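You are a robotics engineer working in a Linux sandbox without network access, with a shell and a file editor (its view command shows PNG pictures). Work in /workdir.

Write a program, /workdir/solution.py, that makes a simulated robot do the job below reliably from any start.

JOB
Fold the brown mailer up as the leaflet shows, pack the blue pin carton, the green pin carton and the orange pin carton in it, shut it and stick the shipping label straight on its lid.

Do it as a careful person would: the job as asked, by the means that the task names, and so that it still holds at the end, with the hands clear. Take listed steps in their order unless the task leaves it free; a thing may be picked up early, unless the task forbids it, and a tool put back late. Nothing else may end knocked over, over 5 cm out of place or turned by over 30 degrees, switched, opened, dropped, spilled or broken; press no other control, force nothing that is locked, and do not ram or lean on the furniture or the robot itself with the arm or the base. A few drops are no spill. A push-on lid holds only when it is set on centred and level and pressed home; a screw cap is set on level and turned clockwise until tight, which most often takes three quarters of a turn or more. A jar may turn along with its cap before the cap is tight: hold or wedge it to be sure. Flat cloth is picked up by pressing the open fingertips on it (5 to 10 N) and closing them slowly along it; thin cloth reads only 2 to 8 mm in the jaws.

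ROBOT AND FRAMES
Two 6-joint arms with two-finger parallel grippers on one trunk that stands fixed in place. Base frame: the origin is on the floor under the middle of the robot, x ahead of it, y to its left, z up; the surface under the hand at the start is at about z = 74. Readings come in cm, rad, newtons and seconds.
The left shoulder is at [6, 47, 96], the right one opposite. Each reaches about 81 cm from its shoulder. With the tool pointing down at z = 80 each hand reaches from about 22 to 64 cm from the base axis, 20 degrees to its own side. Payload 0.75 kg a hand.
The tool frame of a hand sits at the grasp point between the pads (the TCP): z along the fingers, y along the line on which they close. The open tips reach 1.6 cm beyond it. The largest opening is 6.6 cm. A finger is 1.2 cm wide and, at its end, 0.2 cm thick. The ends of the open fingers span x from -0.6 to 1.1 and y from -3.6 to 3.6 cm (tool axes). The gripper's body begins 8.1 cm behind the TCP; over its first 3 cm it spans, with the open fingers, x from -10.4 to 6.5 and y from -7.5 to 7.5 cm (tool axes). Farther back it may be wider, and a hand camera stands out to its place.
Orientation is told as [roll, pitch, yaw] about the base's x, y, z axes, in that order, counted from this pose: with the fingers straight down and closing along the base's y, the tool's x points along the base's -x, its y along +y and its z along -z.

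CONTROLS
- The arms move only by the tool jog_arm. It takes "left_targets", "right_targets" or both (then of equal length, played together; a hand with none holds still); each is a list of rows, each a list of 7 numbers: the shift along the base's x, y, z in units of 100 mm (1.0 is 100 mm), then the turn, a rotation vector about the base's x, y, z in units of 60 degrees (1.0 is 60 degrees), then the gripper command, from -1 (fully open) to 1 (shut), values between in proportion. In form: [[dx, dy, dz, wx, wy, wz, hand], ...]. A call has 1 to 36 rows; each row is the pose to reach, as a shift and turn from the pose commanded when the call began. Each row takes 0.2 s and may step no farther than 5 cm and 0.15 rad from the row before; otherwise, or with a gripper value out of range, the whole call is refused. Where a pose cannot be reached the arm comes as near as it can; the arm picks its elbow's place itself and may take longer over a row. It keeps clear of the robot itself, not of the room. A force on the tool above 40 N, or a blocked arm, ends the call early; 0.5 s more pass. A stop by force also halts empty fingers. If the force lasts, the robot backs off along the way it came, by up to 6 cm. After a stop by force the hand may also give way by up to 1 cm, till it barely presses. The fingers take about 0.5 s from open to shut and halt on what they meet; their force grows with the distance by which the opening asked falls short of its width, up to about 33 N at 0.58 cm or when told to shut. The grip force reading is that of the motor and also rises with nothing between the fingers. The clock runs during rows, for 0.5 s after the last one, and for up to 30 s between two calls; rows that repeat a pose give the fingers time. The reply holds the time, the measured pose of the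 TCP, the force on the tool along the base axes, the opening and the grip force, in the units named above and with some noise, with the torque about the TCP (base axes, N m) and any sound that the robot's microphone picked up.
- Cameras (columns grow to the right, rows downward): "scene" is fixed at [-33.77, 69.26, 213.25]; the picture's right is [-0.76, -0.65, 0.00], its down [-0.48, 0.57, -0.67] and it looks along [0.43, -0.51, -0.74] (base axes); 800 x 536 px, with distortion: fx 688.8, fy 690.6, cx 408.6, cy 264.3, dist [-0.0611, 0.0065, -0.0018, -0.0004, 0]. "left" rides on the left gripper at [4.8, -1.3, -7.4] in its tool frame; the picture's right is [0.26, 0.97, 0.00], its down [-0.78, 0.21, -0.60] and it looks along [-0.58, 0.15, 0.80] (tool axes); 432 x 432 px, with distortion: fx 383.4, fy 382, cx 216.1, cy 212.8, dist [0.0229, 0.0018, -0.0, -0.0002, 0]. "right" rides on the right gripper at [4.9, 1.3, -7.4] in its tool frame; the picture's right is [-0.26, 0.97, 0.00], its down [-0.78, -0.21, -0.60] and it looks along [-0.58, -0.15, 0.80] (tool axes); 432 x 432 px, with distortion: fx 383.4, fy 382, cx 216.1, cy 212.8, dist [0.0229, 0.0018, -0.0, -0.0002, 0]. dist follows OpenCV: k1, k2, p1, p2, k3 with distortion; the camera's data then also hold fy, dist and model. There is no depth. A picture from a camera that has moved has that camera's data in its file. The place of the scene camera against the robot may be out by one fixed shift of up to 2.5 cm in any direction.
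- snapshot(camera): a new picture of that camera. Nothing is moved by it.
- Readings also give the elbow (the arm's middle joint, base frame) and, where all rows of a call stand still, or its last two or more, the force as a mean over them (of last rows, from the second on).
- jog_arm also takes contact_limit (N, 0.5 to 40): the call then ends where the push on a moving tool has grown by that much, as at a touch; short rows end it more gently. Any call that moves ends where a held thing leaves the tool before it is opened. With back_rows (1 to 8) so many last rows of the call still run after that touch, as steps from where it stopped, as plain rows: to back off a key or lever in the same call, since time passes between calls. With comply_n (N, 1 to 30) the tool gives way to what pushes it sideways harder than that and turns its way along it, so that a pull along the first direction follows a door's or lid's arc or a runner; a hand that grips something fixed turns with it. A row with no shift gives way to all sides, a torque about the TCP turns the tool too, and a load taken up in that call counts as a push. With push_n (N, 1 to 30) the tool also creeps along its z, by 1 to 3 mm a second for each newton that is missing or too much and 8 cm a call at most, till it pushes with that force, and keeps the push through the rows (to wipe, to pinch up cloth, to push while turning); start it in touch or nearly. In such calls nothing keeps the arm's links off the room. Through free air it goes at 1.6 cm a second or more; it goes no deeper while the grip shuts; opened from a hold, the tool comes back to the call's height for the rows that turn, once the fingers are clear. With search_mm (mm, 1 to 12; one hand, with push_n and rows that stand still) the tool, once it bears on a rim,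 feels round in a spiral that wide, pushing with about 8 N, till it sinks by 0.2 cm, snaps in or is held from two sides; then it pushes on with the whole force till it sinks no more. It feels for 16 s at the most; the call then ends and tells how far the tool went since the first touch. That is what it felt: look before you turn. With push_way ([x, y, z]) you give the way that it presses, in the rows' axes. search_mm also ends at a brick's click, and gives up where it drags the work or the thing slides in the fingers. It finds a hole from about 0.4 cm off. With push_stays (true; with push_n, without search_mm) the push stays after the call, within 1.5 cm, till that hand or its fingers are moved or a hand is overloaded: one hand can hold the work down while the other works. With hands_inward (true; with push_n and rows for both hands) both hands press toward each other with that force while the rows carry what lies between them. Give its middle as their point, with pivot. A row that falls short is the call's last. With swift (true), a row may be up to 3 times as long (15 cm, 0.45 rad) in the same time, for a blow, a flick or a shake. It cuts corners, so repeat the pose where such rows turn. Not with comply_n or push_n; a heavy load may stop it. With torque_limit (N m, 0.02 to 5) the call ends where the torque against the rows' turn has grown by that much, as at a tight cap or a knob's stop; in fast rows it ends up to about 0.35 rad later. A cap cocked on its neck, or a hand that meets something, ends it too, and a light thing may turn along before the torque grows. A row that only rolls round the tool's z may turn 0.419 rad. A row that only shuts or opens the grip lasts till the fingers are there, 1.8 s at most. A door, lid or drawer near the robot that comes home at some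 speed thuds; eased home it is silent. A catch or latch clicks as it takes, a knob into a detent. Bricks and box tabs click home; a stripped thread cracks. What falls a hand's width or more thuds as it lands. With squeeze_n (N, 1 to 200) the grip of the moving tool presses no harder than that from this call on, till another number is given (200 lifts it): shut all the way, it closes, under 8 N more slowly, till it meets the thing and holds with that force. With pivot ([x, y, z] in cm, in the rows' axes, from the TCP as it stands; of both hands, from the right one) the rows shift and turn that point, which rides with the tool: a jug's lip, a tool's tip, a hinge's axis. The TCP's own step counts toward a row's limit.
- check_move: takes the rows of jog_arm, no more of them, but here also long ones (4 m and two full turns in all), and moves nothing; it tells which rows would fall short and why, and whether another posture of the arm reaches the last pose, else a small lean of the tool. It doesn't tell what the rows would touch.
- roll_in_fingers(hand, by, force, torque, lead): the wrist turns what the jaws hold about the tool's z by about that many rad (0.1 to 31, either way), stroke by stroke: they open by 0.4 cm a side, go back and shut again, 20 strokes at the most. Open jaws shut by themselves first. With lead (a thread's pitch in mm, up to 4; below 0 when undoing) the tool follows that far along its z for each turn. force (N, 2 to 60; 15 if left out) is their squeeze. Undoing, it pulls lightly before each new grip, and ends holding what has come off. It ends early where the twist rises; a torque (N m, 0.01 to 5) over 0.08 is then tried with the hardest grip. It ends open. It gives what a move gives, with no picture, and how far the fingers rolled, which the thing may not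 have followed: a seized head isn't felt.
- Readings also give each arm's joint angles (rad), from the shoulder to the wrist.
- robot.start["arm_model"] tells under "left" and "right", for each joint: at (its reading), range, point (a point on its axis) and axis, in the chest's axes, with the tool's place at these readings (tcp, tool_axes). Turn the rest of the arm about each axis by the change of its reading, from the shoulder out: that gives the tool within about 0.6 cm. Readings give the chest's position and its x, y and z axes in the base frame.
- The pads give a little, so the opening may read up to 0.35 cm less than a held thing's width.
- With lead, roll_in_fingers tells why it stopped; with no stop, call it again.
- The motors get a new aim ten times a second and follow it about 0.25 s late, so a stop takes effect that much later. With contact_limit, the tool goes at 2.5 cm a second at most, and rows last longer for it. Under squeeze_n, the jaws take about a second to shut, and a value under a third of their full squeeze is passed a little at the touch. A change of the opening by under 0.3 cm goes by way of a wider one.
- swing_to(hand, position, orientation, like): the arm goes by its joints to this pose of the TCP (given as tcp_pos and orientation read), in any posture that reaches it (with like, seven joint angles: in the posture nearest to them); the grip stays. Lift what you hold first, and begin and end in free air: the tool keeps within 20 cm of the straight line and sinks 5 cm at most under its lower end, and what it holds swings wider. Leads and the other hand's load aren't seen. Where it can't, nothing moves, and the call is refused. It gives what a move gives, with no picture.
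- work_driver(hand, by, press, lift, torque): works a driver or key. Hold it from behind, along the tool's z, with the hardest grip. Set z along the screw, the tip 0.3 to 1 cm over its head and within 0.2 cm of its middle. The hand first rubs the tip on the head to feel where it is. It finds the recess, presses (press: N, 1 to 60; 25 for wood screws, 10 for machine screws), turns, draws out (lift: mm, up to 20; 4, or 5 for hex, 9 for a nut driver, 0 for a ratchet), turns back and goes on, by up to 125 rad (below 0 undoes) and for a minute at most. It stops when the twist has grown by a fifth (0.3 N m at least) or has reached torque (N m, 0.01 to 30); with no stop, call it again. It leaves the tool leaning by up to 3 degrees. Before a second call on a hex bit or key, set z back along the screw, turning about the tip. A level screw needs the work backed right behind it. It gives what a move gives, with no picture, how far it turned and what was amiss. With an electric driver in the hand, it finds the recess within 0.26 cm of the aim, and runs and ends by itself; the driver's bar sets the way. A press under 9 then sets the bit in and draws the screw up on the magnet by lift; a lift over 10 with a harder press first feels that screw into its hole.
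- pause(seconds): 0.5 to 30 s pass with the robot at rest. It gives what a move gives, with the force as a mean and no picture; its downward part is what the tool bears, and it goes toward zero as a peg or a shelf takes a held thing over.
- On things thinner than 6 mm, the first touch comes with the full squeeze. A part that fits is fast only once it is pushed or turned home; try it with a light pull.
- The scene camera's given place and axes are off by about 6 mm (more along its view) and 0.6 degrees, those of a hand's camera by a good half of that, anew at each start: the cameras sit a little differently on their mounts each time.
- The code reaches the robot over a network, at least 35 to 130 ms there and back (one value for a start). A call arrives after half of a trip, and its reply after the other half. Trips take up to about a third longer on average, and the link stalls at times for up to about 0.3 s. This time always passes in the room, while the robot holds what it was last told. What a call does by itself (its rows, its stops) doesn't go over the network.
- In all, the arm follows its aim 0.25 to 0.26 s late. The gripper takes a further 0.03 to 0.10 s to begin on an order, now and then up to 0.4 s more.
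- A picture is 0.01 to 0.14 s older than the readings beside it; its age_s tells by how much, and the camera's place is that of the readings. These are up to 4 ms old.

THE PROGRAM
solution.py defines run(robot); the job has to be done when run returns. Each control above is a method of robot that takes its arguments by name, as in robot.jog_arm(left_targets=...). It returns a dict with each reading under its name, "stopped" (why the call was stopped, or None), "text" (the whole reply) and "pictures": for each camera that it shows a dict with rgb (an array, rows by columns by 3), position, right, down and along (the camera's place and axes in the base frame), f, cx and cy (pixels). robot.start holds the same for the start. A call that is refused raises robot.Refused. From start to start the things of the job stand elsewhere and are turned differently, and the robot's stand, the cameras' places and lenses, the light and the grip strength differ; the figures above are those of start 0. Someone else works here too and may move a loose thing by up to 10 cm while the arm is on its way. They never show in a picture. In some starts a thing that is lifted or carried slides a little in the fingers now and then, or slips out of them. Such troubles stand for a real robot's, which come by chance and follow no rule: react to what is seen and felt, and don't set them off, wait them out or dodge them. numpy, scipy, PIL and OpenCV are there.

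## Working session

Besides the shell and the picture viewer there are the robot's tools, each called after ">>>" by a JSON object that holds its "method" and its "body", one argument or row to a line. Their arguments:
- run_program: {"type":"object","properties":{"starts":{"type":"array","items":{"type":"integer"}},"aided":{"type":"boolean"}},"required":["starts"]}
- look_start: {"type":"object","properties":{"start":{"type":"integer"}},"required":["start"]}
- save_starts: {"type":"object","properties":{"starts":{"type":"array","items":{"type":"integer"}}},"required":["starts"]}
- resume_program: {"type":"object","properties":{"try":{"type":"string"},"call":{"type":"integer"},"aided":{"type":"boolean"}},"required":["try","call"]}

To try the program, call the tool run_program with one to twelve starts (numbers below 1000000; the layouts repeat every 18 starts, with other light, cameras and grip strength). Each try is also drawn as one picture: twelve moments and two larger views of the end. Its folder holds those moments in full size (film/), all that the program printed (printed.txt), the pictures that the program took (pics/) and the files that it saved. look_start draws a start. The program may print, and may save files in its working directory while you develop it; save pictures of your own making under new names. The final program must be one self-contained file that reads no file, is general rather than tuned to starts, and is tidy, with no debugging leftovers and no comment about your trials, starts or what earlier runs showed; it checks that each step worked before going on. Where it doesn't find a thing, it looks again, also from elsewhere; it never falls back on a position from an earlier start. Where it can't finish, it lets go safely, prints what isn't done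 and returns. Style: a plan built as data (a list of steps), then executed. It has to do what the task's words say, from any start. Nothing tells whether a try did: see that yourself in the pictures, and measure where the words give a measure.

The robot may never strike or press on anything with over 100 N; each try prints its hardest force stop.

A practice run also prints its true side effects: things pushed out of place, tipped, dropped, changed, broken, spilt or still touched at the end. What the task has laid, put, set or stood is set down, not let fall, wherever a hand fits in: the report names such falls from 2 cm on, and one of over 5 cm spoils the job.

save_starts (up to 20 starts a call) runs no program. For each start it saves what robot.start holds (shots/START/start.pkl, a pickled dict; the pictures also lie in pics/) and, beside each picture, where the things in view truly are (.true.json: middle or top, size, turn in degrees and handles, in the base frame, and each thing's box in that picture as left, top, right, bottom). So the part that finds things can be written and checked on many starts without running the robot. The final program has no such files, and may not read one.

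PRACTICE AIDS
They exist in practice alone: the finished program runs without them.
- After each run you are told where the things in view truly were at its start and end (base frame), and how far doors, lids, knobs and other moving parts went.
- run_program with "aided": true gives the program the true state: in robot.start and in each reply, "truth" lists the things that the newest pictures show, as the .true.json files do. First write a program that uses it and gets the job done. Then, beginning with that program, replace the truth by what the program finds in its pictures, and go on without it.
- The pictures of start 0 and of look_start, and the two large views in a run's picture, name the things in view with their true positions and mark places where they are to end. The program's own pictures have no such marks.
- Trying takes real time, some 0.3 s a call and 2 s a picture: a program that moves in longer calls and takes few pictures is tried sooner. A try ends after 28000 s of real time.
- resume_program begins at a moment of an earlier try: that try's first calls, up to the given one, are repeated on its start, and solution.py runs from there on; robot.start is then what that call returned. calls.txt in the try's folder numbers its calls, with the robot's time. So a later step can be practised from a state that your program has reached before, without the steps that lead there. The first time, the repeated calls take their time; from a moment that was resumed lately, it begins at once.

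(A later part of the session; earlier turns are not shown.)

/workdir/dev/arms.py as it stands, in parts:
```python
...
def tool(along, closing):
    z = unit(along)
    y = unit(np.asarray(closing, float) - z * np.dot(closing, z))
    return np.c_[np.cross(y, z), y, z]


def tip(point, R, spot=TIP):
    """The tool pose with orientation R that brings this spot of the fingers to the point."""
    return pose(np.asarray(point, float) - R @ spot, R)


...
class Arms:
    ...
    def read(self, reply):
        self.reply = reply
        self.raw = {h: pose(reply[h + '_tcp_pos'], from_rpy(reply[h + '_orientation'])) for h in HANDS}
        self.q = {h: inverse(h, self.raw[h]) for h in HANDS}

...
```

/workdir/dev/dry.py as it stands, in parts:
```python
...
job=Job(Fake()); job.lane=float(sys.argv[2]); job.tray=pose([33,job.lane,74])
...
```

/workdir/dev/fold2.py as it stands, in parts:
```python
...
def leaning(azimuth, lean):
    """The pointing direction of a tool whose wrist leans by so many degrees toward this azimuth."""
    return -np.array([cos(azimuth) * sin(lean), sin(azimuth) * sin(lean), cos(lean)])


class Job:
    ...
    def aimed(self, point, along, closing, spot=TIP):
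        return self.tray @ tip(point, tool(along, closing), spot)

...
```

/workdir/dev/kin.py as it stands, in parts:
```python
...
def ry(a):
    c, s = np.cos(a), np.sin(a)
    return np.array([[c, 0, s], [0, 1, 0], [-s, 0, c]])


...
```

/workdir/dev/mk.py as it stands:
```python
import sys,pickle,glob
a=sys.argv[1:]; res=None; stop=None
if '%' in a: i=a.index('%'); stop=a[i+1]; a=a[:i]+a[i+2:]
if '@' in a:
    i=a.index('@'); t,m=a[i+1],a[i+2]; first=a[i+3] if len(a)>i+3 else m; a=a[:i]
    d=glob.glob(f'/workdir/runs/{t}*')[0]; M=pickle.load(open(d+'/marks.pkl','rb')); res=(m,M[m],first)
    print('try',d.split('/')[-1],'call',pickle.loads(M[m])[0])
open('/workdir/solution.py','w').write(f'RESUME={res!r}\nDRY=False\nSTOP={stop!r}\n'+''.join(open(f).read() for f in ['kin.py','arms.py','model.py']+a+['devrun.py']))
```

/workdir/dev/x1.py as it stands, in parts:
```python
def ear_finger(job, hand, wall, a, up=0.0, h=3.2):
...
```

```bash
cd /workdir; cat dev/fold2.py; cat dev/x1.py
```

```text
TABLE = 74.0
U, V = np.array([1.0, 0, 0]), np.array([0, 1.0, 0])
OTHER = {'left': 'right', 'right': 'left'}
USE_OFF = True
FLAP = 64
NOSAVE = ('arms',)


def cos(a):
    return np.cos(np.radians(a))


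def sin(a):
    return np.sin(np.radians(a))


def leaning(azimuth, lean):
    """The pointing direction of a tool whose wrist leans by so many degrees toward this azimuth."""
    return -np.array([cos(azimuth) * sin(lean), sin(azimuth) * sin(lean), cos(lean)])


class Job:
    def __init__(self, robot):
        self.arms = Arms(robot)
        self.tray, self.folds, self.lane = None, {}, 3.0

    def look(self):
        if not DRY:
            self.arms.robot.snapshot(camera='scene')
            self.tray, self.folds = true_pose(self), true_folds(self)
            S(self, 'look')

    def aimed(self, point, along, closing, spot=TIP):
        return self.tray @ tip(point, tool(along, closing), spot)

    def toward(self, vector):
        return self.tray[:3, :3] @ vector


def stand_by(job, hand):
    s = SIDE[hand]
    return job.aimed([-5, s * 24, 14], leaning(s * 100, 15), V)


def press(job, force, width=0.0, rise=6.0, **poses):
    arms = job.arms
    arms.go(free=True, **{h: way(shifted(T, rise * UP), ZERO, width) for h, T in poses.items()})
    arms.go(step=2, **{h: shifted(T, 0.6 * UP) for h, T in poses.items()})
    arms.settle(*poses)
    arms.go(step=0.4, **{h: way(T, -6 * UP) for h, T in poses.items()})
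    arms.go(**{h: way(arms.at(h), -force * UP) for h in poses})
    S(job, 'press', *poses)


def let_go(job, *hands, rise=11.0):
    arms = job.arms
    if hands:
        arms.go(**{h: [way(None, ZERO), shifted(arms.aim[h], rise * UP)] for h in hands})


def wall_hold(job, hand):
    s = SIDE[hand]
    return job.aimed([0.5, s * 17.3, CARD], leaning(s * 90, 45), s * U, np.array([1.0, 0, 1.6]))


def base_hold(job, hand):
    s = SIDE[hand]
    return job.aimed([-1.0, s * 6.0, CARD], leaning(s * 115, 5), -V)


def slide(job, goal, hands, carried=()):
    arms, start = job.arms, job.tray
    paths = {}
    for h in hands + carried:
        grip = inv(start) @ arms.aim[h]
        poses = [between(start, goal, t) @ grip for t in np.linspace(0, 1, 5)]
        down = arms.push[h] * UP
        paths[h] = [way(B, down + 0.4 * abs(down[2]) * unit(B[:3, 3] - A[:3, 3])) for A, B in zip(poses, poses[1:])] + [way(None, down)]
    arms.go(step=1.5, angle=0.06, **paths)
    job.tray = goal
    S(job, 'slid', *hands)


def place_blank(job):
    job.look()
    press(job, 10, 4.0, **{h: job.aimed([0, s * 13.5, CARD], leaning(s * 90, 20), s * U, np.array([1.0, 0, 1.6])) for h, s in SIDE.items()})
    slide(job, pose([32, job.lane, TABLE]), HANDS)
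    let_go(job, *HANDS)
    job.look()


def squeeze_flaps(job, angle=75, load=10.0):
    """Presses on the edges of both side flaps at once, so that they buckle up at their inner creases."""
    arms = job.arms
    slip = {h: np.zeros(3) for h in HANDS}

    def finger(hand, a, back=0.0, up=0.0):
        s = SIDE[hand]
        point = [0.5, s * (18.7 + (7.27 + back) * cos(a)), (7.27 + back) * sin(a) + up] + slip[hand]
        return job.aimed(point, leaning(s * 90, 10 + 0.2 * a), V, TIP + [0, s * 3.3, 0])

    def astray(hand):
        return job.tray[:3, :3].T @ (arms.at(hand)[:3, 3] - finger(hand, 0)[:3, 3])

    def thrust(hand, a, force):
        return job.toward([0, -SIDE[hand] * force * cos(a), -force * sin(a)])
    arms.go(free=True, **{h: way(finger(h, 0, 1.0, 6), ZERO, 6.6) for h in HANDS})
    arms.go(step=2, **{h: finger(h, 0, 1.0, 0.6) for h in HANDS})
    arms.settle(*HANDS, within=0.2)
    arms.go(step=0.4, **{h: way(finger(h, 0, 1.0), -7 * UP) for h in HANDS})
    for h in HANDS:
        slip[h] += astray(h) * UP
    S(job, f'land', *HANDS)
    arms.go(step=0.3, **{h: [way(finger(h, 0), thrust(h, 0, load) - 5 * UP), way(None, thrust(h, 0, load) - 2 * UP)] for h in HANDS})
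    for h in HANDS:
        slip[h] += astray(h) * V
    S(job, f'load {slip}', *HANDS)
    job.moving = [h + ' inner' for h in HANDS]
    arms.go(step=1, **{h: [way(finger(h, a), thrust(h, a, load - a / 20) + UP * cos(a)) for a in np.linspace(0, angle, 9)[1:]] for h in HANDS})
    job.folds.update({h + ' inner': angle for h in HANDS})
    S(job, 'up', *HANDS)
    arms.go(step=1.5, **{h: way(finger(h, angle, 1.5), ZERO) for h in HANDS})
    job.folds.update({h + ' inner': 32 for h in HANDS})
    S(job, 'off', *HANDS)


def flap_grip(job, hand, u, lean, angle=FLAP, r=4.8, out=0.0):
    s = SIDE[hand]
    along = -np.array([0, s * cos(angle), sin(angle)])
    normal = np.array([0, sin(angle), -s * cos(angle)])
    R = turn(normal * np.radians(lean)) @ tool(along, normal)
    return job.tray @ pose([u, s * 18.7, 0.15] - r * along + s * out * normal, R)


def take_flap_paths(job, hand, u, lean):
    s = SIDE[hand]
    grip = flap_grip(job, hand, u, lean)
    spot = TIP + [0, s * 3.3, 0]
    outside = [tip(apply(job.tray, [u, s * v, h]), grip[:3, :3], spot) for v, h in ((27.2, 6), (27.0, 1.2))]
    return [way(outside[0], ZERO, 6.6), outside[1], flap_grip(job, hand, u, lean, r=5.1, out=1.0), way(grip, None, 2.0), way(None, None, 0.0)]


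def rock(job, u, angle):
    """Rocks the blank that both hands hold over the crease at u, so that the table bends the wall beyond it."""
    arms = job.arms
    grips = {h: inv(job.tray) @ arms.aim[h] for h in HANDS}
    job.moving = list(PANELS)

    def at(hand, a):
        R = ry(np.radians(a) * np.sign(u))
        return way(job.tray @ pose(np.array([u, 0, 0]) - R @ [u, 0, 0], R) @ grips[hand], job.toward([np.sign(u) * 2.0 * (a > 0), 0, -7 if a > 0 else -2]))
    arms.go(step=2, angle=0.1, hold=6, **{h: [at(h, a) for a in np.linspace(0, angle, 6)] for h in HANDS})
    S(job, 'rocked', *HANDS)
    arms.go(step=2, angle=0.13, **{h: [at(h, a) for a in np.linspace(angle, 0, 5)[1:]] for h in HANDS})
    job.folds['back' if u > 0 else 'front'] = 0.5 * (angle - 7)
    job.moving = []
    S(job, 'flat', *HANDS)


def drop_flaps(job, *hands):
    arms = job.arms
    job.moving = [h + ' inner' for h in HANDS]
    arms.go(**{h: [way(None, ZERO, 3.0), way(None, None, 6.0), arms.aim[h] @ pose([0, 0, -7])] for h in hands})
    job.folds.update({h + ' inner': 32 for h in hands})
    job.moving = []


def bear_down(job, hand, force):
    arms = job.arms
    arms.go(step=0.4, **{hand: way(shifted(arms.aim[hand], -0.7 * UP), -6 * UP)})
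    arms.go(**{hand: way(arms.at(hand), -force * UP)})
    S(job, 'bears', hand)


def start_back(job):
    arms = job.arms
    job.moving = [h + ' inner' for h in HANDS]
    arms.go(step=2, angle=0.14, hold=2, **{h: take_flap_paths(job, h, 3.7, -3) for h in HANDS})
    job.folds.update({h + ' inner': FLAP for h in HANDS})
    S(job, 'pinched', *HANDS)
    rock(job, 5.65, 55)
    drop_flaps(job, 'left')
    job.moving = [h + ' inner' for h in HANDS]
    bear_down(job, 'right', 12)
    job.look()


def raise_back(job):
    arms = job.arms

    def finger(a, off=0.8, v=7.3):
        along = leaning(np.interp(a, (30, 70, 110, 150), (95, 90, 75, 62)), np.interp(a, (25, 55, 150), (63, 75, 68)))
        return job.aimed([5.65 + 22.6 * cos(a) + off * sin(a), v, 0.15 + 22.6 * sin(a) - off * cos(a)], along, U)
    arms.go(free=True, left=way(shifted(finger(22, 5.5, 15.5), 6 * UP), ZERO, 0.0))
    arms.go(left=[finger(22, 5.5, 12), finger(22, 5.5)])
    S(job, 'under', 'left')
    job.moving = list(PANELS)
    for stage in (np.linspace(22, 90, 7), np.linspace(100, 146, 5)):
        arms.go(step=3, left=[finger(a) for a in stage])
        job.folds['back'] = min(stage[-1], 137)
        S(job, 'raising', 'left', 'right')
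    arms.pause(9)
    S(job, 'held', 'left')
    arms.go(left=[finger(a) for a in range(135, 64, -10)] + [finger(65, v=21)])
    job.folds['back'] = 79
    job.moving = []
    job.look()


def carry(job):
    arms = job.arms
    goal = pose([44, job.lane, TABLE])
    grip = inv(job.tray) @ arms.aim['right']
    arms.go(free=True, left=stand_by(job, 'left'), right=way(None, ZERO))
    job.moving = list(PANELS)
    arms.go(step=2, right=shifted(goal @ grip, 0.3 * UP))
    job.tray = goal
    drop_flaps(job, 'right')
    job.look()


def lift_front(job, angle=70, load=12.0):
    arms = job.arms
    slip = np.zeros(3)

    def finger(a, back=0.0, up=0.0):
        point = [-5.65 - (7.3 + back) * cos(a), -8.3, (7.3 + back) * sin(a) + up] + slip
        return job.tray @ tip(point, ry(-np.radians(9 + 0.15 * a)) @ tool(leaning(90, 18), U), np.array([1.0, -1.5, 1.6]))

    def astray():
        return job.tray[:3, :3].T @ (arms.at('left')[:3, 3] - finger(0)[:3, 3])

    def thrust(a):
        return job.toward([load * cos(a), 0, -load * sin(a)])
    hold = job.aimed([2.7, -10.7, CARD], leaning(-94, 50), -U, np.array([1.0, 0, 1.6]))
    arms.go(free=True, left=[job.aimed([-12, 20, 12], leaning(100, 15), V), way(finger(0, 1.0, 6), ZERO, 3.0)], right=[stand_by(job, 'right'), shifted(hold, job.toward([-2, -4, 8]))])
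    press(job, 22, rise=4, right=hold)
    arms.go(step=2, left=finger(0, 1.0, 0.6))
    arms.settle('left', within=0.2)
    arms.go(step=0.4, left=way(finger(0, 1.0), -7 * UP))
    slip += astray() * UP
    S(job, 'land', 'left')
    down = arms.push['right']
    arms.go(step=0.3, left=[way(finger(0), thrust(0) - 5 * UP), way(None, thrust(0) - 2 * UP)], right=way(None, down - 0.6 * thrust(0)))
    slip += astray() * U
    S(job, f'load {slip}', 'left', 'right')
    job.moving = ['front']
    angles = np.linspace(0, angle, 9)[1:]
    arms.go(step=1, left=[way(finger(a), thrust(a) + 2.5 * UP * cos(a)) for a in angles], right=[way(None, down - 0.6 * thrust(0) * cos(a)) for a in angles])
    job.folds['front'] = angle
    S(job, 'up', 'left', 'right')
    arms.go(step=1.5, left=way(finger(angle, 1.5), ZERO), right=way(None, down))
    job.folds['front'] = 33
    job.moving = []
    S(job, 'off', 'left')


def bend_front(job):
    arms = job.arms

    def finger(a, r=5.5, off=0.4):
        R = ry(-np.radians(np.interp(a, (25, 70, 140), (14, 24, 15)))) @ tool(leaning(90, 18), U)
        return job.tray @ tip([-5.65 - r * cos(a) - off * sin(a), -7.5, 0.15 + r * sin(a) - off * cos(a)], R)
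    arms.go(step=2.5, left=[way(finger(42, 10.5), None, 0.0), finger(15, 8.8)])
    job.moving = ['front']
    for stage, end in (([finger(22, 7.2), finger(35, 6.0)] + [finger(a) for a in np.linspace(50, 90, 4)], 90), ([finger(a) for a in np.linspace(105, 142, 4)], 137)):
        arms.go(step=1.2, left=stage)
        job.folds['front'] = end
        S(job, 'front', 'left', 'right')
    arms.pause(9)
    S(job, 'held', 'left')
    arms.go(step=1.5, left=[finger(a) for a in (120, 100, 80)] + [finger(70, 5.5, 1.5), shifted(finger(70, 5.5, 1.5), 6 * UP)])
    job.folds['front'] = 80
    job.moving = []
    job.look()


def ear_finger(job, hand, wall, a, up=0.0):
    s, w = SIDE[hand], 1 if wall == 'back' else -1
    frame = panel_frames(job.folds)[wall]
    point = apply(frame, [w * (5.65 + 4.6), s * (10.49 + 4.0 * cos(a) + 0.6 * sin(a)), 0.15 + 4.0 * sin(a) - 0.6 * cos(a)]) + up * UP
    if wall == 'front':
        return job.aimed(point, leaning(s * 90, 20), s * U)
    azimuth, lean, roll = (np.interp(a, (10, 50, 95, 150), k) for k in ((95, 105, 150, 182), (48, 36, 24, 31), (-15, -30, -45, -40)))
    along = leaning(s * azimuth, lean)
    return job.aimed(point, along, turn(along * np.radians(s * roll)) @ np.cross(UP, along))


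def fold_ears(job, hand):
    arms, s = job.arms, SIDE[hand]
    for wall in ('back', 'front'):
        name = f'{hand} {wall} ear'
        start = ear_finger(job, hand, wall, -15)
        outside = shifted(start, job.toward([0, s * 4, 2.5]))
        arms.go(free=True, **{hand: [way(shifted(outside, job.toward([-3, s * 3, 4])), ZERO, 0.0), outside]})
        arms.go(step=2, **{hand: start})
        job.moving = [name]
        arms.go(step=1.3, **{hand: [ear_finger(job, hand, wall, a) for a in np.linspace(5, 165, 9)]})
        job.folds[name] = 160
        S(job, name, hand)
        arms.pause(2)
        arms.go(step=1.5, **{hand: [ear_finger(job, hand, wall, 130), ear_finger(job, hand, wall, 100, 1)]})
        job.folds[name] = 88
        job.moving = []
        arms.go(**{hand: shifted(arms.aim[hand], job.toward([0, s * 6, 5]))})
        S(job, 'off', hand)
    job.look()


def hold_base(job, hand):
    arms = job.arms
    let_go(job, *[h for h in HANDS if arms.push[h].any()])
    arms.go(free=True, **{h: stand_by(job, h) for h in HANDS})
    arms.go(free=True, **{hand: way(shifted(base_hold(job, hand), job.toward([-5, SIDE[hand] * 14, 13])), ZERO, 0.0)})
    press(job, 18, rise=11, **{hand: base_hold(job, hand)})


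def roll_side(job, hand):
    arms, s, holder = job.arms, SIDE[hand], OTHER[hand]

    arms.go(free=True, **{hand: stand_by(job, hand)})

    def finger(outer, inner, r, tilt, width=0.0, off=0.4):
        flap = outer + inner
        point = [-1.5, s * (10.82 + 7.75 * cos(outer) + r * cos(flap) + off * sin(flap)), 0.15 + 7.75 * sin(outer) + r * sin(flap) - off * cos(flap)]
        R = rx(-s * np.radians(tilt)) @ tool(leaning(180, min(4 + 0.5 * outer, 22)), V)
        return way(job.tray @ tip(point, R, TIP - [0, s * width / 2, 0]), None, width)
    start = job.folds[hand + ' inner'] + job.folds.get(hand + ' top', 0)
    job.moving = [hand + ' inner', hand + ' outer', hand + ' top']
    arms.go(step=2.5, **{hand: [finger(0, start, 11, 22, off=2), finger(0, start, 7.5, 22, off=2), finger(0, start, 4.5, 22, off=1.5)]})
    for stage in ([finger(0, 80, 4.5, 20), finger(15, 85, 4.6, 16), finger(30, 85, 4.6, 12)], [finger(a, 85, 4.8, 8) for a in (45, 60, 75, 90)]):
        arms.go(step=1.2, **{hand: stage})
        S(job, 'outer', hand)
    job.folds.update({hand + ' outer': 90, hand + ' inner': 85})
    arms.go(step=1.2, **{hand: [finger(90, 85, 5, 0, 0.0), finger(90, 85, 5.2, 0, 3.3), finger(90, 85, 5.2, 0, 6.6)]})
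    S(job, 'opened', hand)

    def jaws(z, width, v):
        return way(job.aimed([-1.5, s * v, z], leaning(180, 22), V), None, width)
    arms.go(**{holder: [way(None, ZERO), shifted(arms.aim[holder], 4 * UP), shifted(arms.aim[holder], job.toward([0, -s * 2, 9]))]})
    arms.go(free=True, **{holder: shifted(arms.aim[holder], job.toward([-4, -s * 10, 2]))})
    arms.go(step=1.2, **{hand: jaws(3.5, 6.6, 8.7)})
    job.folds[hand + ' inner'] = 135
    S(job, 'down', hand)
    arms.go(step=0.4, hold=3, **{hand: jaws(3.0, 0.0, 10.47)})
    job.folds.update({hand + ' top': 90, hand + ' inner': 90})
    S(job, 'squeezed', hand)
    arms.go(hold=1, **{hand: jaws(3.0, 3.0, 10.47)})
    arms.go(**{hand: jaws(11, 3.0, 10.47)})
    job.moving = []
    job.look()


def carton_grip(centre, yaw, hand='left'):
    for lean in range(0, 41, 5):
        best = []
        for flip in (0, 180):
            long = np.array([cos(yaw + flip), sin(yaw + flip), 0])
            home = np.sign(long @ (np.array([6, 47, 0]) - centre))
            T = tip([centre[0], centre[1], TABLE + 0.45], tool(-UP - np.tan(np.radians(lean)) * home * long, np.cross(UP, long)))
            if reachable(hand, T) and reachable(hand, shifted(T, 8 * UP + 1.5 * unit(T[:3, 3] - [6, 47, 96]))):
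                best.append((abs(inverse(hand, T)[5]), flip, T))
        if best:
            return min(best)[2]


def park(job):
    arms = job.arms
    job.look()
    if DRY:
        return
    for x in (42, 34, 26):
        for attempt in range(3):
            job.look()
            things = sorted((t for n, t in arms.robot.truth.items() if n.endswith('carton') and t['centre'][1] < 42), key=lambda t: -t['centre'][1])
            if not things:
                return
            t = things[0]
            c = np.array(t['centre'])
            grip = carton_grip(c, t['yaw'])
            arms.go(free=True, left=way(shifted(grip, 5 * UP), ZERO, 5.5))
            arms.go(step=2, left=[grip, way(None, None, 0.0)], hold=3)
            S(job, t['name'], 'left')
            held = inv(pose(c, rz(np.radians(t['yaw'])))) @ grip
            spots = [pose([x, 48, c[2] + 0.15], rz(np.radians(a))) @ held for a in (90, -90)]
            spot = min((T for T in spots if reachable('left', T)), key=lambda T: abs(inverse('left', T)[5] - inverse('left', grip)[5]))
            try:
                arms.go(left=[shifted(grip, 2.8 * UP), shifted(spot, 2.8 * UP), shifted(spot, UP), spot], hold=1)
            except Trouble:
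                arms.go(left=way(shifted(arms.aim['left'], 6 * UP), None, 5.5))
                arms.go(free=True, left=pose([35, 45, 90], DOWN))
                continue
            arms.go(left=[way(None, None, 5.0), way(), shifted(spot, 6 * UP)])
            break


PLAN = [(park,), (place_blank,), (squeeze_flaps,), (start_back,), (raise_back,), (carry,), (lift_front,), (bend_front,), (fold_ears, 'left'), (hold_base, 'left'), (fold_ears, 'right'), (roll_side, 'right'), (hold_base, 'right'), (roll_side, 'left')]


def ear_finger(job, hand, wall, a, up=0.0, h=3.2):
    s, w = SIDE[hand], 1 if wall == 'back' else -1
    frame = panel_frames(job.folds)[wall]
    point = apply(frame, [w * (5.65 + h), s * (10.49 + 4.2 * cos(a) + 0.6 * sin(a)), 0.15 + 4.2 * sin(a) - 0.6 * cos(a)]) + up * UP
    if wall == 'front':
        return job.aimed(point, leaning(s * 90, 20), s * U)
    azimuth, lean, roll = (np.interp(a, (10, 50, 95, 150), k) for k in ((95, 105, 150, 182), (48, 36, 24, 31), (-15, -30, -45, -40)))
    along = leaning(s * azimuth, lean)
    return job.aimed(point, along, turn(along * np.radians(s * roll)) @ np.cross(UP, along))


def ear(job, hand, wall):
    arms, s = job.arms, SIDE[hand]
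    job.look()
    name = f'{hand} {wall} ear'
    start = ear_finger(job, hand, wall, -15)
    outside = shifted(start, job.toward([0, s * 4, 3.5]))
    arms.go(free=True, **{hand: [way(job.aimed([-12, s * 20, 12], leaning(s * 100, 15), V), ZERO, 0.0)] * (wall == 'back') + [shifted(outside, job.toward([-3, s * 3, 4])), outside]})
    arms.go(step=2, **{hand: start})
    job.moving = [name]
    for stage in ((5, 15), (30, 45), (65, 85, 105), (125, 145, 165)):
        arms.go(step=1.3, **{hand: [ear_finger(job, hand, wall, a) for a in stage]})
        job.folds[name] = stage[-1]
        S(job, f'ear {stage[-1]}', hand)
        if stage[-1] == 45 and not DRY:
            arms.robot.snapshot(camera='scene')
    arms.pause(1)
    arms.go(step=1.5, **{hand: [ear_finger(job, hand, wall, 130), ear_finger(job, hand, wall, 100, 2)]})
    job.folds[name] = 88
    arms.go(**{hand: shifted(arms.aim[hand], job.toward([-3 * (wall == 'back'), s * 6, 6]))})
    job.moving = []


def push_lid(job):
    arms = job.arms
    job.look()

    def finger(a, off=0.8, v=7.0):
        return job.aimed([5.65 + 22 * cos(a) + off * sin(a), v, 0.15 + 22 * sin(a) - off * cos(a)], leaning(92, 72), U)
    arms.go(free=True, left=finger(50, v=24))
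    job.moving = ['back', 'lid', 'tuck']
    arms.go(left=[finger(50), finger(70), finger(93), finger(93), finger(65), finger(65, v=24)])
    job.folds['back'] = 78
    job.moving = []


def wall_grip(job, hand, a=90, r=5.0, v=5.0):
    s = SIDE[hand]
    normal = np.array([sin(a), 0, cos(a)])
    R = turn(normal * np.radians(-s * 20)) @ tool([cos(a), 0, -sin(a)], -s * normal)
    return job.tray @ pose([-5.65 - r * cos(a), s * v, 0.15 + r * sin(a)], R)


def hold_front(job, hand):
    arms, s = job.arms, SIDE[hand]
    job.moving = ['front']
    arms.go(**{hand: [way(None, ZERO), shifted(arms.aim[hand], job.toward([-1, s * 3, 4])), shifted(arms.aim[hand], job.toward([-5, s * 6, 11]))]})
    arms.go(free=True, **{hand: way(wall_grip(job, hand, 80, 11.5), ZERO, 5.0), OTHER[hand]: stand_by(job, OTHER[hand])})
    arms.go(step=2, hold=2, **{hand: [wall_grip(job, hand, 78), way(None, None, 2.0), way(None, None, 0.0)]})
    arms.go(**{hand: way(wall_grip(job, hand, 89), -5 * UP)})
    bear_down(job, hand, 14)
    job.folds['front'] = 89
    job.look()


def roll_side(job, hand):
    arms, s, holder = job.arms, SIDE[hand], OTHER[hand]
    U0 = -0.5

    def grip(outer, inner, r=4.8):
        along = -np.array([0, s * cos(inner), sin(inner)])
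        normal = np.array([0, sin(inner), -s * cos(inner)])
        R = turn(normal * np.radians(-12 * outer / 90)) @ tool(along, normal)
        return job.tray @ pose([U0, s * (10.82 + 7.85 * cos(outer)), 0.15 + 7.85 * sin(outer)] - r * along, R)

    def jaws(v, h, width, tilt=0.0, finger=1):
        R = rx(-s * np.radians(tilt)) @ tool(leaning(180, 12), V)
        return way(job.tray @ tip([U0, s * v, h], R, TIP + [0, finger * s * width / 2, 0]), None, width)
    job.moving = [hand + ' inner', hand + ' outer', hand + ' top', 'front']
    path = take_flap_paths(job, hand, U0, 0)
    arms.go(free=True, **{hand: path[0]})
    arms.go(step=2, angle=0.14, hold=2, **{hand: path[1:]})
    S(job, 'pinched', hand)
    arms.go(step=1.5, **{hand: [grip(a, 64 + 0.45 * a) for a in np.linspace(15, 90, 6)]})
    job.folds.update({hand + ' outer': 90, hand + ' inner': 15})
    job.look()
    S(job, 'raised', hand, holder)
    arms.go(step=1.5, **{hand: [jaws(9.9, 11.2, 2.5, -10), jaws(9.2, 11.2, 6.6, -5), jaws(7.8, 10.4, 6.6), jaws(6.9, 9.2, 6.6), jaws(6.7, 7.7, 6.6, 3)]})
    job.folds.update({hand + ' inner': 88})
    S(job, 'level', hand, holder)
    arms.go(step=1.5, **{hand: [jaws(6.7, 7.7, 1.8, 3), jaws(6.7, 7.7, 1.8), jaws(4.9, 7.7, 1.8, 0, -1), jaws(4.9, 7.8, 4.2, 4, -1), jaws(4.9, 7.8, 6.6, 4, -1)]})
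    S(job, 'swapped', hand, holder)
    for stage in ((20, 40), (55, 70), (80, 90)):
        arms.go(step=1.0, **{hand: [jaws(10.1 - 5.3 * cos(b), 7.45 - 5.3 * sin(b), 1.2 + 5.3 * cos(b), 0, -1) for b in stage]})
        job.folds.update({hand + ' top': stage[-1], hand + ' inner': 90})
        S(job, f'down {stage[-1]}', hand, holder)
    arms.go(hold=3, **{hand: way(None, None, 0.0)})
    S(job, 'squeezed', hand)
    arms.go(hold=1, **{hand: way(None, None, 3.0)})
    S(job, 'loose', hand)
    arms.go(**{hand: shifted(arms.aim[hand], 9 * UP)})
    job.moving = []
    arms.go(free=True, **{hand: stand_by(job, hand)})
    job.look()


def leave(job, hand):
    arms = job.arms
    job.moving = ['front']
    arms.go(**{hand: [way(None, ZERO, 3.0), way(None, None, 5.0), arms.aim[hand] @ pose([0, 0, -7])]})
    job.look()


def setup(job):
    job.tray = pose([44, job.lane, TABLE])
    job.folds = {'front': 71, 'back': 73, 'left inner': 30, 'right inner': 30}
    job.arms.aim = {'right': job.aimed([2.7, -10.7, CARD], leaning(-94, 50), -U), 'left': job.aimed([-10, -7, 11], leaning(110, 25), U)}


PLAN = [(setup,), (ear, 'left', 'back'), (ear, 'left', 'front'), (push_lid,), (hold_front, 'right'), (roll_side, 'left'), (leave, 'right')]
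```

```bash
cd /workdir; cat dev/kin.py; cat dev/dry.py
```

```text
import numpy as np
import cv2
from scipy.spatial.transform import Rotation as Rot

HANDS = ('left', 'right')
SIDE = {'left': 1.0, 'right': -1.0}
DOWN = np.diag([-1.0, 1.0, -1.0])
LINK_TO_TOOL = np.array([[0.0, 0, 1], [0, 1, 0], [-1, 0, 0]])
Q_LOW = np.array([-3.054, -1.815, 0.035, -3.054, -1.832, -3.054])
Q_HIGH = np.array([3.054, 1.221, 3.106, 3.054, 2.199, 3.054])
UPPER, BEND, FORE, WRIST = np.hypot(6, 30), np.arctan2(6, 30), 30.0, 19.97


def rx(a):
    c, s = np.cos(a), np.sin(a)
    return np.array([[1, 0, 0], [0, c, -s], [0, s, c]])


def ry(a):
    c, s = np.cos(a), np.sin(a)
    return np.array([[c, 0, s], [0, 1, 0], [-s, 0, c]])


def rz(a):
    c, s = np.cos(a), np.sin(a)
    return np.array([[c, -s, 0], [s, c, 0], [0, 0, 1]])


def turn(w):
    return cv2.Rodrigues(np.asarray(w, float))[0]


def rotvec(R):
    return Rot.from_matrix(R).as_rotvec()


def unit(v):
    v = np.asarray(v, float)
    return v / np.linalg.norm(v)


def pose(p, R=np.eye(3)):
    T = np.eye(4)
    T[:3, :3], T[:3, 3] = R, p
    return T


def inv(T):
    return pose(-T[:3, :3].T @ T[:3, 3], T[:3, :3].T)


def apply(T, pts):
    return np.asarray(pts, float) @ T[:3, :3].T + T[:3, 3]


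def from_rpy(o):
    return rz(o[2]) @ ry(o[1]) @ rx(o[0]) @ DOWN


def forward(hand, q, links=False):
    s = -SIDE[hand]
    shoulder = np.array([6.0, -47.0 * s, 96.0])
    A = rz(s * q[0])
    elbow = shoulder + A @ ry(q[1] + BEND) @ [0, 0, UPPER]
    B = A @ ry(q[1] + q[2] - np.pi / 2)
    wrist = elbow + B[:, 0] * FORE
    R = B @ rx(s * q[3]) @ ry(q[4]) @ rx(s * q[5]) @ LINK_TO_TOOL
    T = pose(wrist + R[:, 2] * WRIST, R)
    return (T, shoulder, elbow, wrist) if links else T


def inverse(hand, T):
    s = -SIDE[hand]
    d = T[:3, 3] - T[:3, 2] * WRIST - [6.0, -47.0 * s, 96.0]
    az, r, n = np.arctan2(d[1], d[0]), np.hypot(d[0], d[1]), np.linalg.norm(d)
    c = (UPPER ** 2 + n * n - FORE ** 2) / (2 * UPPER * n)
    if abs(c) > 1:
        return None
    up = np.arctan2(r, d[2]) - np.arccos(c)
    fore = np.arctan2(UPPER * np.cos(up) - d[2], r - UPPER * np.sin(up))
    W = (rz(az) @ ry(fore)).T @ T[:3, :3] @ LINK_TO_TOOL.T
    return np.array([s * az, up - BEND, fore + np.pi / 2 - up + BEND,
                     s * np.arctan2(W[1, 0], -W[2, 0]), np.arccos(np.clip(W[0, 0], -1, 1)),
                     s * np.arctan2(W[0, 1], W[0, 2])])
import sys
from scipy.spatial import cKDTree
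from PIL import Image
DRY=True; RESUME=None; STOP=None
src=open('/workdir/dev/dz.py').read()
exec(''.join(open('/workdir/dev/'+f).read() for f in ['kin.py','arms.py','model.py']+sys.argv[1].split(',')+['devrun.py']))
exec(src[src.index('def loft'):].replace('def hand(','def handpts(').replace('=hand(T,w)','=handpts(T,w)').replace('pr(hand(T,w))','pr(handpts(T,w))'))
class Fake:
    Refused=ValueError; truth={}
    start={'left_tcp_pos':[34.3,8.5,101],'right_tcp_pos':[33,-25,107],'left_orientation':[0,0,0],'right_orientation':[0,0,0],'left_grip_width':6.6,'right_grip_width':6.6,'clock':0}
clock=[0]; ROWS={}; ims=[]; DRAW=[int(x) for x in sys.argv[3].split(',')] if len(sys.argv)>3 else []; count=[0]
_commands=Arms.commands
def commands(s,h,rows,moving): ROWS[h]=(rows,moving); return _commands(s,h,rows,moving)
Arms.commands=commands
_go=Arms.go
def go(s,**k):
    before=dict(job.folds); _go(s,**k); count[0]+=1
    mv=set(getattr(job,'moving',[]))
    for n,(p,*_) in PANELS.items():
        if p in mv and not p in('front','back') or (p in mv and p=='back' and 'lid' in mv) or (p in mv and p=='front' and len(mv)==1): mv.add(n)
    F=panel_frames(job.folds); worst={}; m=PART!='tip'
    def rep(k,D,i): 
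        j=np.argmin(np.where(m,D,99))
        if D[j]<worst.get(k,(0.7,))[0]: worst[k]=(D[j],PART[j],i)
    n=len(ROWS['left'][0])
    for i in range(n):
        PP={}
        for h in HANDS:
            T,f,w=ROWS[h][0][i]; P=PP[h]=handpts(T,w)
            if not ROWS[h][1] or all(np.allclose(r[0],T) for r in ROWS[h][0]) and n>1: continue
            q=inverse(h,T); d=np.linalg.norm(T[:3,3]-T[:3,2]*WRIST-[6,47*SIDE[h],96])
            if d>58.5: worst[h[0]+' far']=min(worst.get(h[0]+' far',(0,)),(-d,'',i))
            if q[4]<0.3: worst[h[0]+' sing']=min(worst.get(h[0]+' sing',(9,)),(q[4],'',i))
            if abs(q[5])>2.9 or q[4]>2.1 or abs(q[3])>2.8: worst[h[0]+' lim']=(0,str(q),i)
            rep(h[0]+' table',P[:,2]-74,i); rep(h[0]+' plate',np.hypot(np.maximum(P[:,0]-19,0),np.maximum(P[:,2]-83,0))-0.5,i)
            rep(h[0]+' feeder',np.hypot(np.maximum(P[:,1]-(job.lane-35),0),np.maximum(P[:,2]-81.6,0)),i) if getattr(job,'feeder_check',True) else 0
            for nm,M in F.items():
                if nm not in mv: rep(h[0]+' '+nm,pdist(apply(inv(job.tray@M),P),PANELS[nm][3]),i)
        g=cKDTree(PP['left']).query(PP['right'],distance_upper_bound=3)[0].min()
        if g<worst.get('hands',(1.8,))[0]: worst['hands']=(g,'',i)
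    if worst: print(f'  #{count[0]} line {sys._getframe(1).f_lineno-LINE0} {sys._getframe(1).f_code.co_name} n={n}:',' '.join(f'[{k} {v[0]:.1f} {v[1]}@{v[2]}]' for k,v in worst.items()))
    if count[0] in DRAW: PEND.append(1)
PEND=[]
def flush():
    if PEND: PEND.clear(); ims.append(draw(job.tray,job.folds,**{h:(job.arms.aim[h],job.arms.width[h]) for h in HANDS}))
def S(job,tag='',*hands):
    flush()
    if getattr(job,'moving',[]):
        import io,contextlib; b=io.StringIO()
        with contextlib.redirect_stdout(b): check('',job.tray,job.folds,**{h:(job.arms.aim[h],job.arms.width[h]) for h in HANDS})
        if '[' in b.getvalue() and len(sys.argv)>3: print(f'    at #{count[0]}',tag,b.getvalue().strip())
LINE0=''.join(open('/workdir/dev/'+f).read() for f in ['kin.py','arms.py','model.py']).count('\n')
Arms.go=go
def joints(h,T):
    q=inverse(h,T)
    if q is None: raise Trouble(f'{h} {T[:3,3]} unreachable')
    return q
def send(s,c,swift):
    for h in HANDS:
        prev=s.command[h]
        for T,_ in c[h]:
            d,a=gap(prev,T); prev=T
            if d>(15 if swift else 5) or a>(0.45 if swift else 0.15): print('  ROW TOO LONG',count[0]+1,h,round(d,1),round(a,2))
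        s.command[h]=prev; s.q[h]=inverse(h,s.aim[h])
    clock[0]+=0.2*len(c['left'])+0.65
Arms.send=send
Arms.pause=lambda s,seconds: clock.__setitem__(0,clock[0]+seconds)
job=Job(Fake()); job.lane=float(sys.argv[2]); job.tray=pose([33,job.lane,74])
for p in PLAN:
    print('==',p[0].__name__,p[1:],round(clock[0]),'#',count[0]); p[0](job,*p[1:])
print('end',clock[0])
if ims: save(ims)
```

View /workdir/start0/pics/000_scene.png

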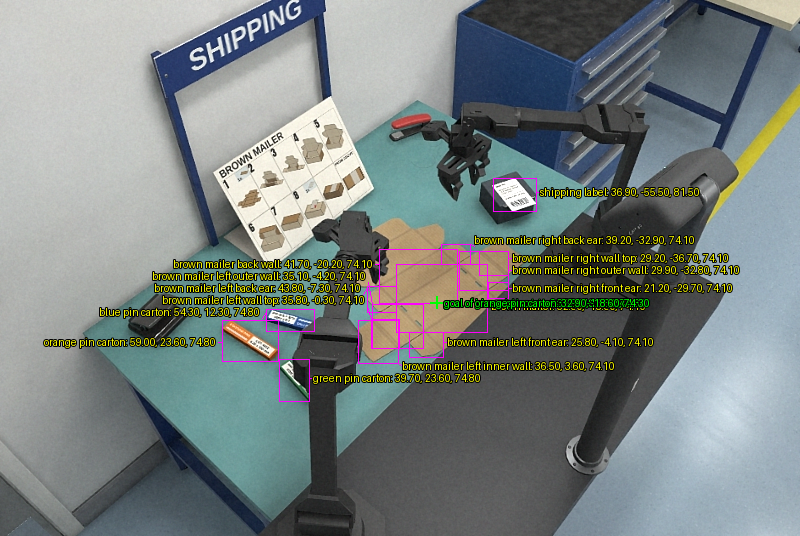

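```bash
cd /workdir/dev; sed -i 's/arms.go(free=True, left=finger(50, v=24))/arms.go(free=True, left=finger(57, v=24))/; s/arms.go(left=\[finger(50), finger(70)/arms.go(left=[finger(57), finger(70)/; s/r=5.0, v=5.0):/r=5.0, v=6.5):/' x1.py; python3 dry.py fold2.py,x1.py 3 | head -60; python3 mk.py fold2.py x1.py @ 018 fold_ears_left ear_left_back
```

```text
== setup () 0 # 0
== ear ('left', 'back') 0 # 0
  ROW TOO LONG 1 left 17.1 1.39
  ROW TOO LONG 1 right 37.7 1.74
  #2 line 420 ear n=3: [l left back ear 0.0 finger@2] [l left inner 0.6 cam@2]
  #3 line 423 ear n=3: [l left inner 0.5 cam@0]
== ear ('left', 'front') 16 # 8
  #10 line 420 ear n=3: [l left front ear 0.0 finger@2]
== push_lid () 30 # 16
== hold_front ('right',) 36 # 18
  #19 line 458 hold_front n=6: [r right back ear 0.0 finger@0] [r right inner 0.0 cam@0]
  #21 line 460 hold_front n=8: [r right front ear 0.7 finger@5]
  #23 line 172 bear_down n=2: [r right front ear 0.4 finger@1]
== roll_side ('left',) 47 # 24
  #28 line 489 roll_side n=6: [hands 0.6 @5]
  #29 line 492 roll_side n=6: [hands 1.3 @0]
  #30 line 495 roll_side n=4: [l left front ear 0.7 finger@3]
  #31 line 495 roll_side n=3: [l left front ear 0.6 finger@2]
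  #32 line 495 roll_side n=2: [l left front ear 0.5 finger@1]
== leave ('right',) 66 # 36
end 67.64999999999999
try 018_start7 call 67
```

>>> {"method": "resume_program", "body": {
  "try": "018_start7",
  "call": 67,
  "aided": true
}}

```text
start 7: the program ran to its end; ended at 160 s after 14 calls; force stops 1, the hardest at 40 N; side effects: mailer is still touched; mailer right side is still touched; mailer left front ear is still touched; picture: runs/020_start7/film.png
truly, at the start (base frame, cm): brown mailer middle [34.5, -1.0, 74.1], turned -88.0 degrees; blue pin carton middle [51.0, 28.6, 74.8], turned -180.0 degrees; brown mailer inside top [34.9, -1.0, 74.3], turned -88.0 degrees; green pin carton middle [52.8, 21.8, 74.8], turned -9.0 degrees; orange pin carton middle [55.2, 35.8, 74.8], turned -17.0 degrees; shipping label middle [43.1, -52.7, 81.5], turned -108.0 degrees; brown mailer right outer wall middle [35.1, -15.5, 74.1], turned to -0.0 degrees (shut 90.0, open 0.0); brown mailer left inner wall middle [33.7, 21.4, 74.1], turned to 0.0 degrees (shut 90.0, open 0.0); brown mailer right front ear middle [25.8, -14.4, 74.1], turned to -0.0 degrees (shut 90.0, open 0.0); brown mailer left wall top middle [33.8, 17.5, 74.1], turned to 0.0 degrees (shut 90.0, open 0.0); brown mailer right wall top middle [35.2, -19.5, 74.1], turned to 0.0 degrees (shut 90.0, open 0.0); brown mailer front wall middle [25.2, -1.4, 74.1], turned to -0.0 degrees (shut 90.0, open 0.0); brown mailer right back ear middle [44.2, -13.7, 74.1], turned to 0.0 degrees (shut 90.0, open 0.0); brown mailer left outer wall middle [34.0, 13.5, 74.1], turned to -0.0 degrees (shut 90.0, open 0.0); brown mailer back wall middle [43.8, -0.7, 74.1], turned to -0.0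 degrees (shut 90.0, open 0.0); brown mailer left back ear middle [43.2, 12.3, 74.1], turned to 0.0 degrees (shut 90.0, open 0.0)
truly, at the end (base frame, cm): brown mailer middle [44.7, 2.8, 74.1], turned -90.0 degrees; blue pin carton middle [34.3, 48.1, 74.8], turned -90.0 degrees; green pin carton middle [26.4, 47.9, 74.8], turned 90.0 degrees; orange pin carton middle [42.4, 48.6, 74.8], turned -91.0 degrees; shipping label middle [43.1, -52.7, 81.5], turned -108.0 degrees; brown mailer left front ear middle [38.2, 15.8, 77.6], turned to 1.6 degrees (shut 90.0, open 0.0); brown mailer right outer wall middle [44.6, -11.7, 74.2], turned to 0.0 degrees (shut 90.0, open 0.0); brown mailer right back ear middle [52.0, -10.3, 77.2], turned to -1.2 degrees (shut 90.0, open 0.0); brown mailer right wall top middle [44.6, -15.7, 74.2], turned to 0.4 degrees (shut 90.0, open 0.0); brown mailer right front ear middle [38.1, -10.2, 77.5], turned to 0.6 degrees (shut 90.0, open 0.0); brown mailer left outer wall middle [44.8, 17.3, 74.2], turned to 0.2 degrees (shut 90.0, open 0.0); brown mailer left wall top middle [44.8, 21.3, 74.2], turned to 0.3 degrees (shut 90.0, open 0.0); brown mailer right inner wall middle [44.6, -19.1, 76.0], turned to 30.1 degrees (shut 90.0, open 0.0); brown mailer left inner wall middle [44.8, 24.7, 75.9], turned to 28.7 degrees (shut 90.0, open 0.0); brown mailer back wall middle [52.1, 2.7, 77.4], turned to 62.0 degrees (shut 90.0, open 0.0); brown mailer right lid wing middle [56.2, -9.7, 85.4], turned to 0.1 degrees (shut 90.0, open 0.0)
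truly, parts that move: brown mailer right outer wall turns from 90 (shut) to 0 (open) degrees: -0 at the start, -0 to 1.9 on the way, 0 at the end; brown mailer left inner wall turns from 90 (shut) to 0 (open) degrees: 0 at the start, 0 to 29 on the way, 28.7 at the end; brown mailer right front ear turns from 90 (shut) to 0 (open) degrees: -0 at the start, -0 to 0.6 on the way, 0.6 at the end; brown mailer left wall top turns from 90 (shut) to 0 (open) degrees: 0 at the start, 0 to 0.5 on the way, 0.3 at the end; brown mailer right wall top turns from 90 (shut) to 0 (open) degrees: 0 at the start, 0 to 0.4 on the way, 0.4 at the end; brown mailer front wall turns from 90 (shut) to 0 (open) degrees: -0 at the start, -0 to 71 on the way, 70.9 at the end; brown mailer right back ear turns from 90 (shut) to 0 (open) degrees: 0 at the start, -1.2 to 0 on the way, -1.2 at the end; brown mailer left outer wall turns from 90 (shut) to 0 (open) degrees: -0 at the start, -0.1 to 0.2 on the way, 0.2 at the end
```

```bash
cd /workdir; cat $(ls -d runs/* | tail -1)/out.txt
```

```text
== ear_left_back call 67 t 138.9
[68] look | [44.5, 2.9, 74.2] y1 t0 front=71 back=73 Li~29 Ri=30
[71] ear 15 l: e[ 0.11  0.15 -0.37] F[ 5. -2. -4.] w0.0 | [44.5, 2.9, 74.2] y1 t0 front~71 back~86 Li=29 Lbe=11 Ri=30
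[72] ear 45 l: e[ 0.24  0.43 -0.34] F[ 5.  0. -3.] w0.0 | [44.5, 2.9, 74.4] y1 t2 front~70 back~85 Li=29 Lbe=35 Ro=2 Ri=30
[74] ear 105 l: e[ 0.08  0.36 -0.18] F[-2.  4.  1.] w0.0 | [44.5, 2.9, 74.4] y1 t1 front~74 back=74 Li=29 Lbe~35 Ro=2 Ri=30
[75] ear 165 l: e[0.02 0.05 0.02] F[-4.  6.  0.] w0.0 | [44.5, 2.9, 74.2] y1 t0 front=71 back=62 Li~29 Lbe~35 Ri=30
== ear_left_front call 78 t 156.3
[79] look | [44.5, 2.9, 74.2] y1 t0 front~71 back=62 Li=29 Lbe=85 Ri=30
   ! 81 ['stopped in row 3 (left hand): the force on the tool passed its limit at 40 N (the readings are from after the stop); the commanded pose is now the measured one']
Traceback (most recent call last):
  File "solution.py", line 860, in run
    p[0](job,*p[1:])
    ~~~~^^^^^^^^^^^^
  File "solution.py", line 708, in ear
    arms.go(step=2, **{hand: start})
    ~~~~~~~^^^^^^^^^^^^^^^^^^^^^^^^^
  File "solution.py", line 208, in go
    self.send({h: commands[h][first:first + 36] for h in HANDS}, free)
    ~~~~~~~~~^^^^^^^^^^^^^^^^^^^^^^^^^^^^^^^^^^^^^^^^^^^^^^^^^^^^^^^^^
  File "solution.py", line 243, in send
    raise Trouble(f'the arms were stopped: {self.reply["stopped"]}')
<run_path>.Trouble: the arms were stopped: stopped in row 3 (left hand): the force on the tool passed its limit at 40 N (the readings are from after the stop); the commanded pose is now the measured one
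```

```bash
cd /workdir/dev; python3 - <<'E'
s=open('x1.py').read()
s=s.replace("""        return job.aimed(point, leaning(s * 90, 20), s * U)
""","""        return job.tray @ tip(point, ry(-np.radians(90 - job.folds['front'])) @ tool(leaning(s * 90, 20), s * U))
""")
s=s.replace("""    start = ear_finger(job, hand, wall, -15)
""","""    start = ear_finger(job, hand, wall, -15 if wall == 'back' else -28)
""")
open('x1.py','w').write(s)
E
python3 dry.py fold2.py,x1.py 3 | head -12; python3 mk.py fold2.py x1.py @ 020 ear_left_front
```

```text
== setup () 0 # 0
== ear ('left', 'back') 0 # 0
  ROW TOO LONG 1 left 17.1 1.39
  ROW TOO LONG 1 right 37.7 1.74
  #2 line 420 ear n=3: [l left back ear 0.0 finger@2] [l left inner 0.6 cam@2]
  #3 line 423 ear n=3: [l left inner 0.5 cam@0]
== ear ('left', 'front') 16 # 8
  #9 line 419 ear n=10: [l sing 0.1 @9]
  #10 line 420 ear n=3: [l sing 0.1 @2]
  #11 line 423 ear n=3: [l sing 0.1 @0]
  #12 line 423 ear n=2: [l sing 0.2 @0]
  #13 line 423 ear n=6: [l sing 0.2 @0]
try 020_start7 call 78
```

>>> {"method": "resume_program", "body": {
  "try": "020_start7",
  "call": 78,
  "aided": true
}}

```text
start 7: the program ran to its end; ended at 172 s after 12 calls; force stops 0; side effects: mailer is still touched; mailer right side is still touched; picture: runs/021_start7/film.png
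truly, at the start (base frame, cm): brown mailer middle [34.5, -1.0, 74.1], turned -88.0 degrees; blue pin carton middle [51.0, 28.6, 74.8], turned -180.0 degrees; brown mailer inside top [34.9, -1.0, 74.3], turned -88.0 degrees; green pin carton middle [52.8, 21.8, 74.8], turned -9.0 degrees; orange pin carton middle [55.2, 35.8, 74.8], turned -17.0 degrees; shipping label middle [43.1, -52.7, 81.5], turned -108.0 degrees; brown mailer right outer wall middle [35.1, -15.5, 74.1], turned to -0.0 degrees (shut 90.0, open 0.0); brown mailer left inner wall middle [33.7, 21.4, 74.1], turned to 0.0 degrees (shut 90.0, open 0.0); brown mailer right front ear middle [25.8, -14.4, 74.1], turned to -0.0 degrees (shut 90.0, open 0.0); brown mailer left wall top middle [33.8, 17.5, 74.1], turned to 0.0 degrees (shut 90.0, open 0.0); brown mailer right wall top middle [35.2, -19.5, 74.1], turned to 0.0 degrees (shut 90.0, open 0.0); brown mailer front wall middle [25.2, -1.4, 74.1], turned to -0.0 degrees (shut 90.0, open 0.0); brown mailer right back ear middle [44.2, -13.7, 74.1], turned to 0.0 degrees (shut 90.0, open 0.0); brown mailer left outer wall middle [34.0, 13.5, 74.1], turned to -0.0 degrees (shut 90.0, open 0.0); brown mailer back wall middle [43.8, -0.7, 74.1], turned to -0.0 degrees (shut 90.0, open 0.0); brown mailer left back ear middle [43.2, 12.3, 74.1], turned to 0.0 degrees (shut 90.0, open 0.0)
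truly, at the end (base frame, cm): brown mailer middle [46.3, 3.0, 74.2], turned -99.0 degrees; blue pin carton middle [34.3, 48.1, 74.8], turned -90.0 degrees; brown mailer inside top [46.7, 2.9, 74.3], turned -99.0 degrees; green pin carton middle [26.4, 47.9, 74.8], turned 90.0 degrees; orange pin carton middle [42.4, 48.6, 74.8], turned -91.0 degrees; shipping label middle [43.1, -52.7, 81.5], turned -108.0 degrees; brown mailer right outer wall middle [44.1, -11.4, 74.2], turned to 0.2 degrees (shut 90.0, open 0.0); brown mailer right back ear middle [51.5, -11.0, 77.2], turned to -1.1 degrees (shut 90.0, open 0.0); brown mailer right wall top middle [43.5, -15.3, 74.2], turned to 0.4 degrees (shut 90.0, open 0.0); brown mailer right front ear middle [37.6, -8.9, 77.5], turned to 0.5 degrees (shut 90.0, open 0.0); brown mailer right inner wall middle [42.9, -18.7, 76.0], turned to 30.0 degrees (shut 90.0, open 0.0); brown mailer left front ear middle [41.6, 16.9, 77.5], turned to 2.4 degrees (shut 90.0, open 0.0); brown mailer back wall middle [53.5, 1.9, 77.4], turned to 62.2 degrees (shut 90.0, open 0.0); brown mailer right lid wing middle [55.8, -11.1, 85.4], turned to 0.1 degrees (shut 90.0, open 0.0); brown mailer front wall middle [39.5, 4.0, 77.6], turned to 71.0 degrees (shut 90.0, open 0.0); brown mailer left outer wall middle [48.4, 17.3, 74.2], turned to -0.3 degrees (shut 90.0, open 0.0)
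truly, parts that move: brown mailer right outer wall turns from 90 (shut) to 0 (open) degrees: -0 at the start, -0 to 1.9 on the way, 0.2 at the end; brown mailer left inner wall turns from 90 (shut) to 0 (open) degrees: 0 at the start, 0 to 29 on the way, 28.9 at the end; brown mailer right front ear turns from 90 (shut) to 0 (open) degrees: -0 at the start, -0 to 0.6 on the way, 0.5 at the end; brown mailer left wall top turns from 90 (shut) to 0 (open) degrees: 0 at the start, 0 to 0.5 on the way, 0.5 at the end; brown mailer right wall top turns from 90 (shut) to 0 (open) degrees: 0 at the start, 0 to 0.4 on the way, 0.4 at the end; brown mailer front wall turns from 90 (shut) to 0 (open) degrees: -0 at the start, -0 to 97.4 on the way, 71 at the end; brown mailer right back ear turns from 90 (shut) to 0 (open) degrees: 0 at the start, -1.2 to 0 on the way, -1.1 at the end; brown mailer left outer wall turns from 90 (shut) to 0 (open) degrees: -0 at the start, -0.3 to -0 on the way, -0.3 at the end
```

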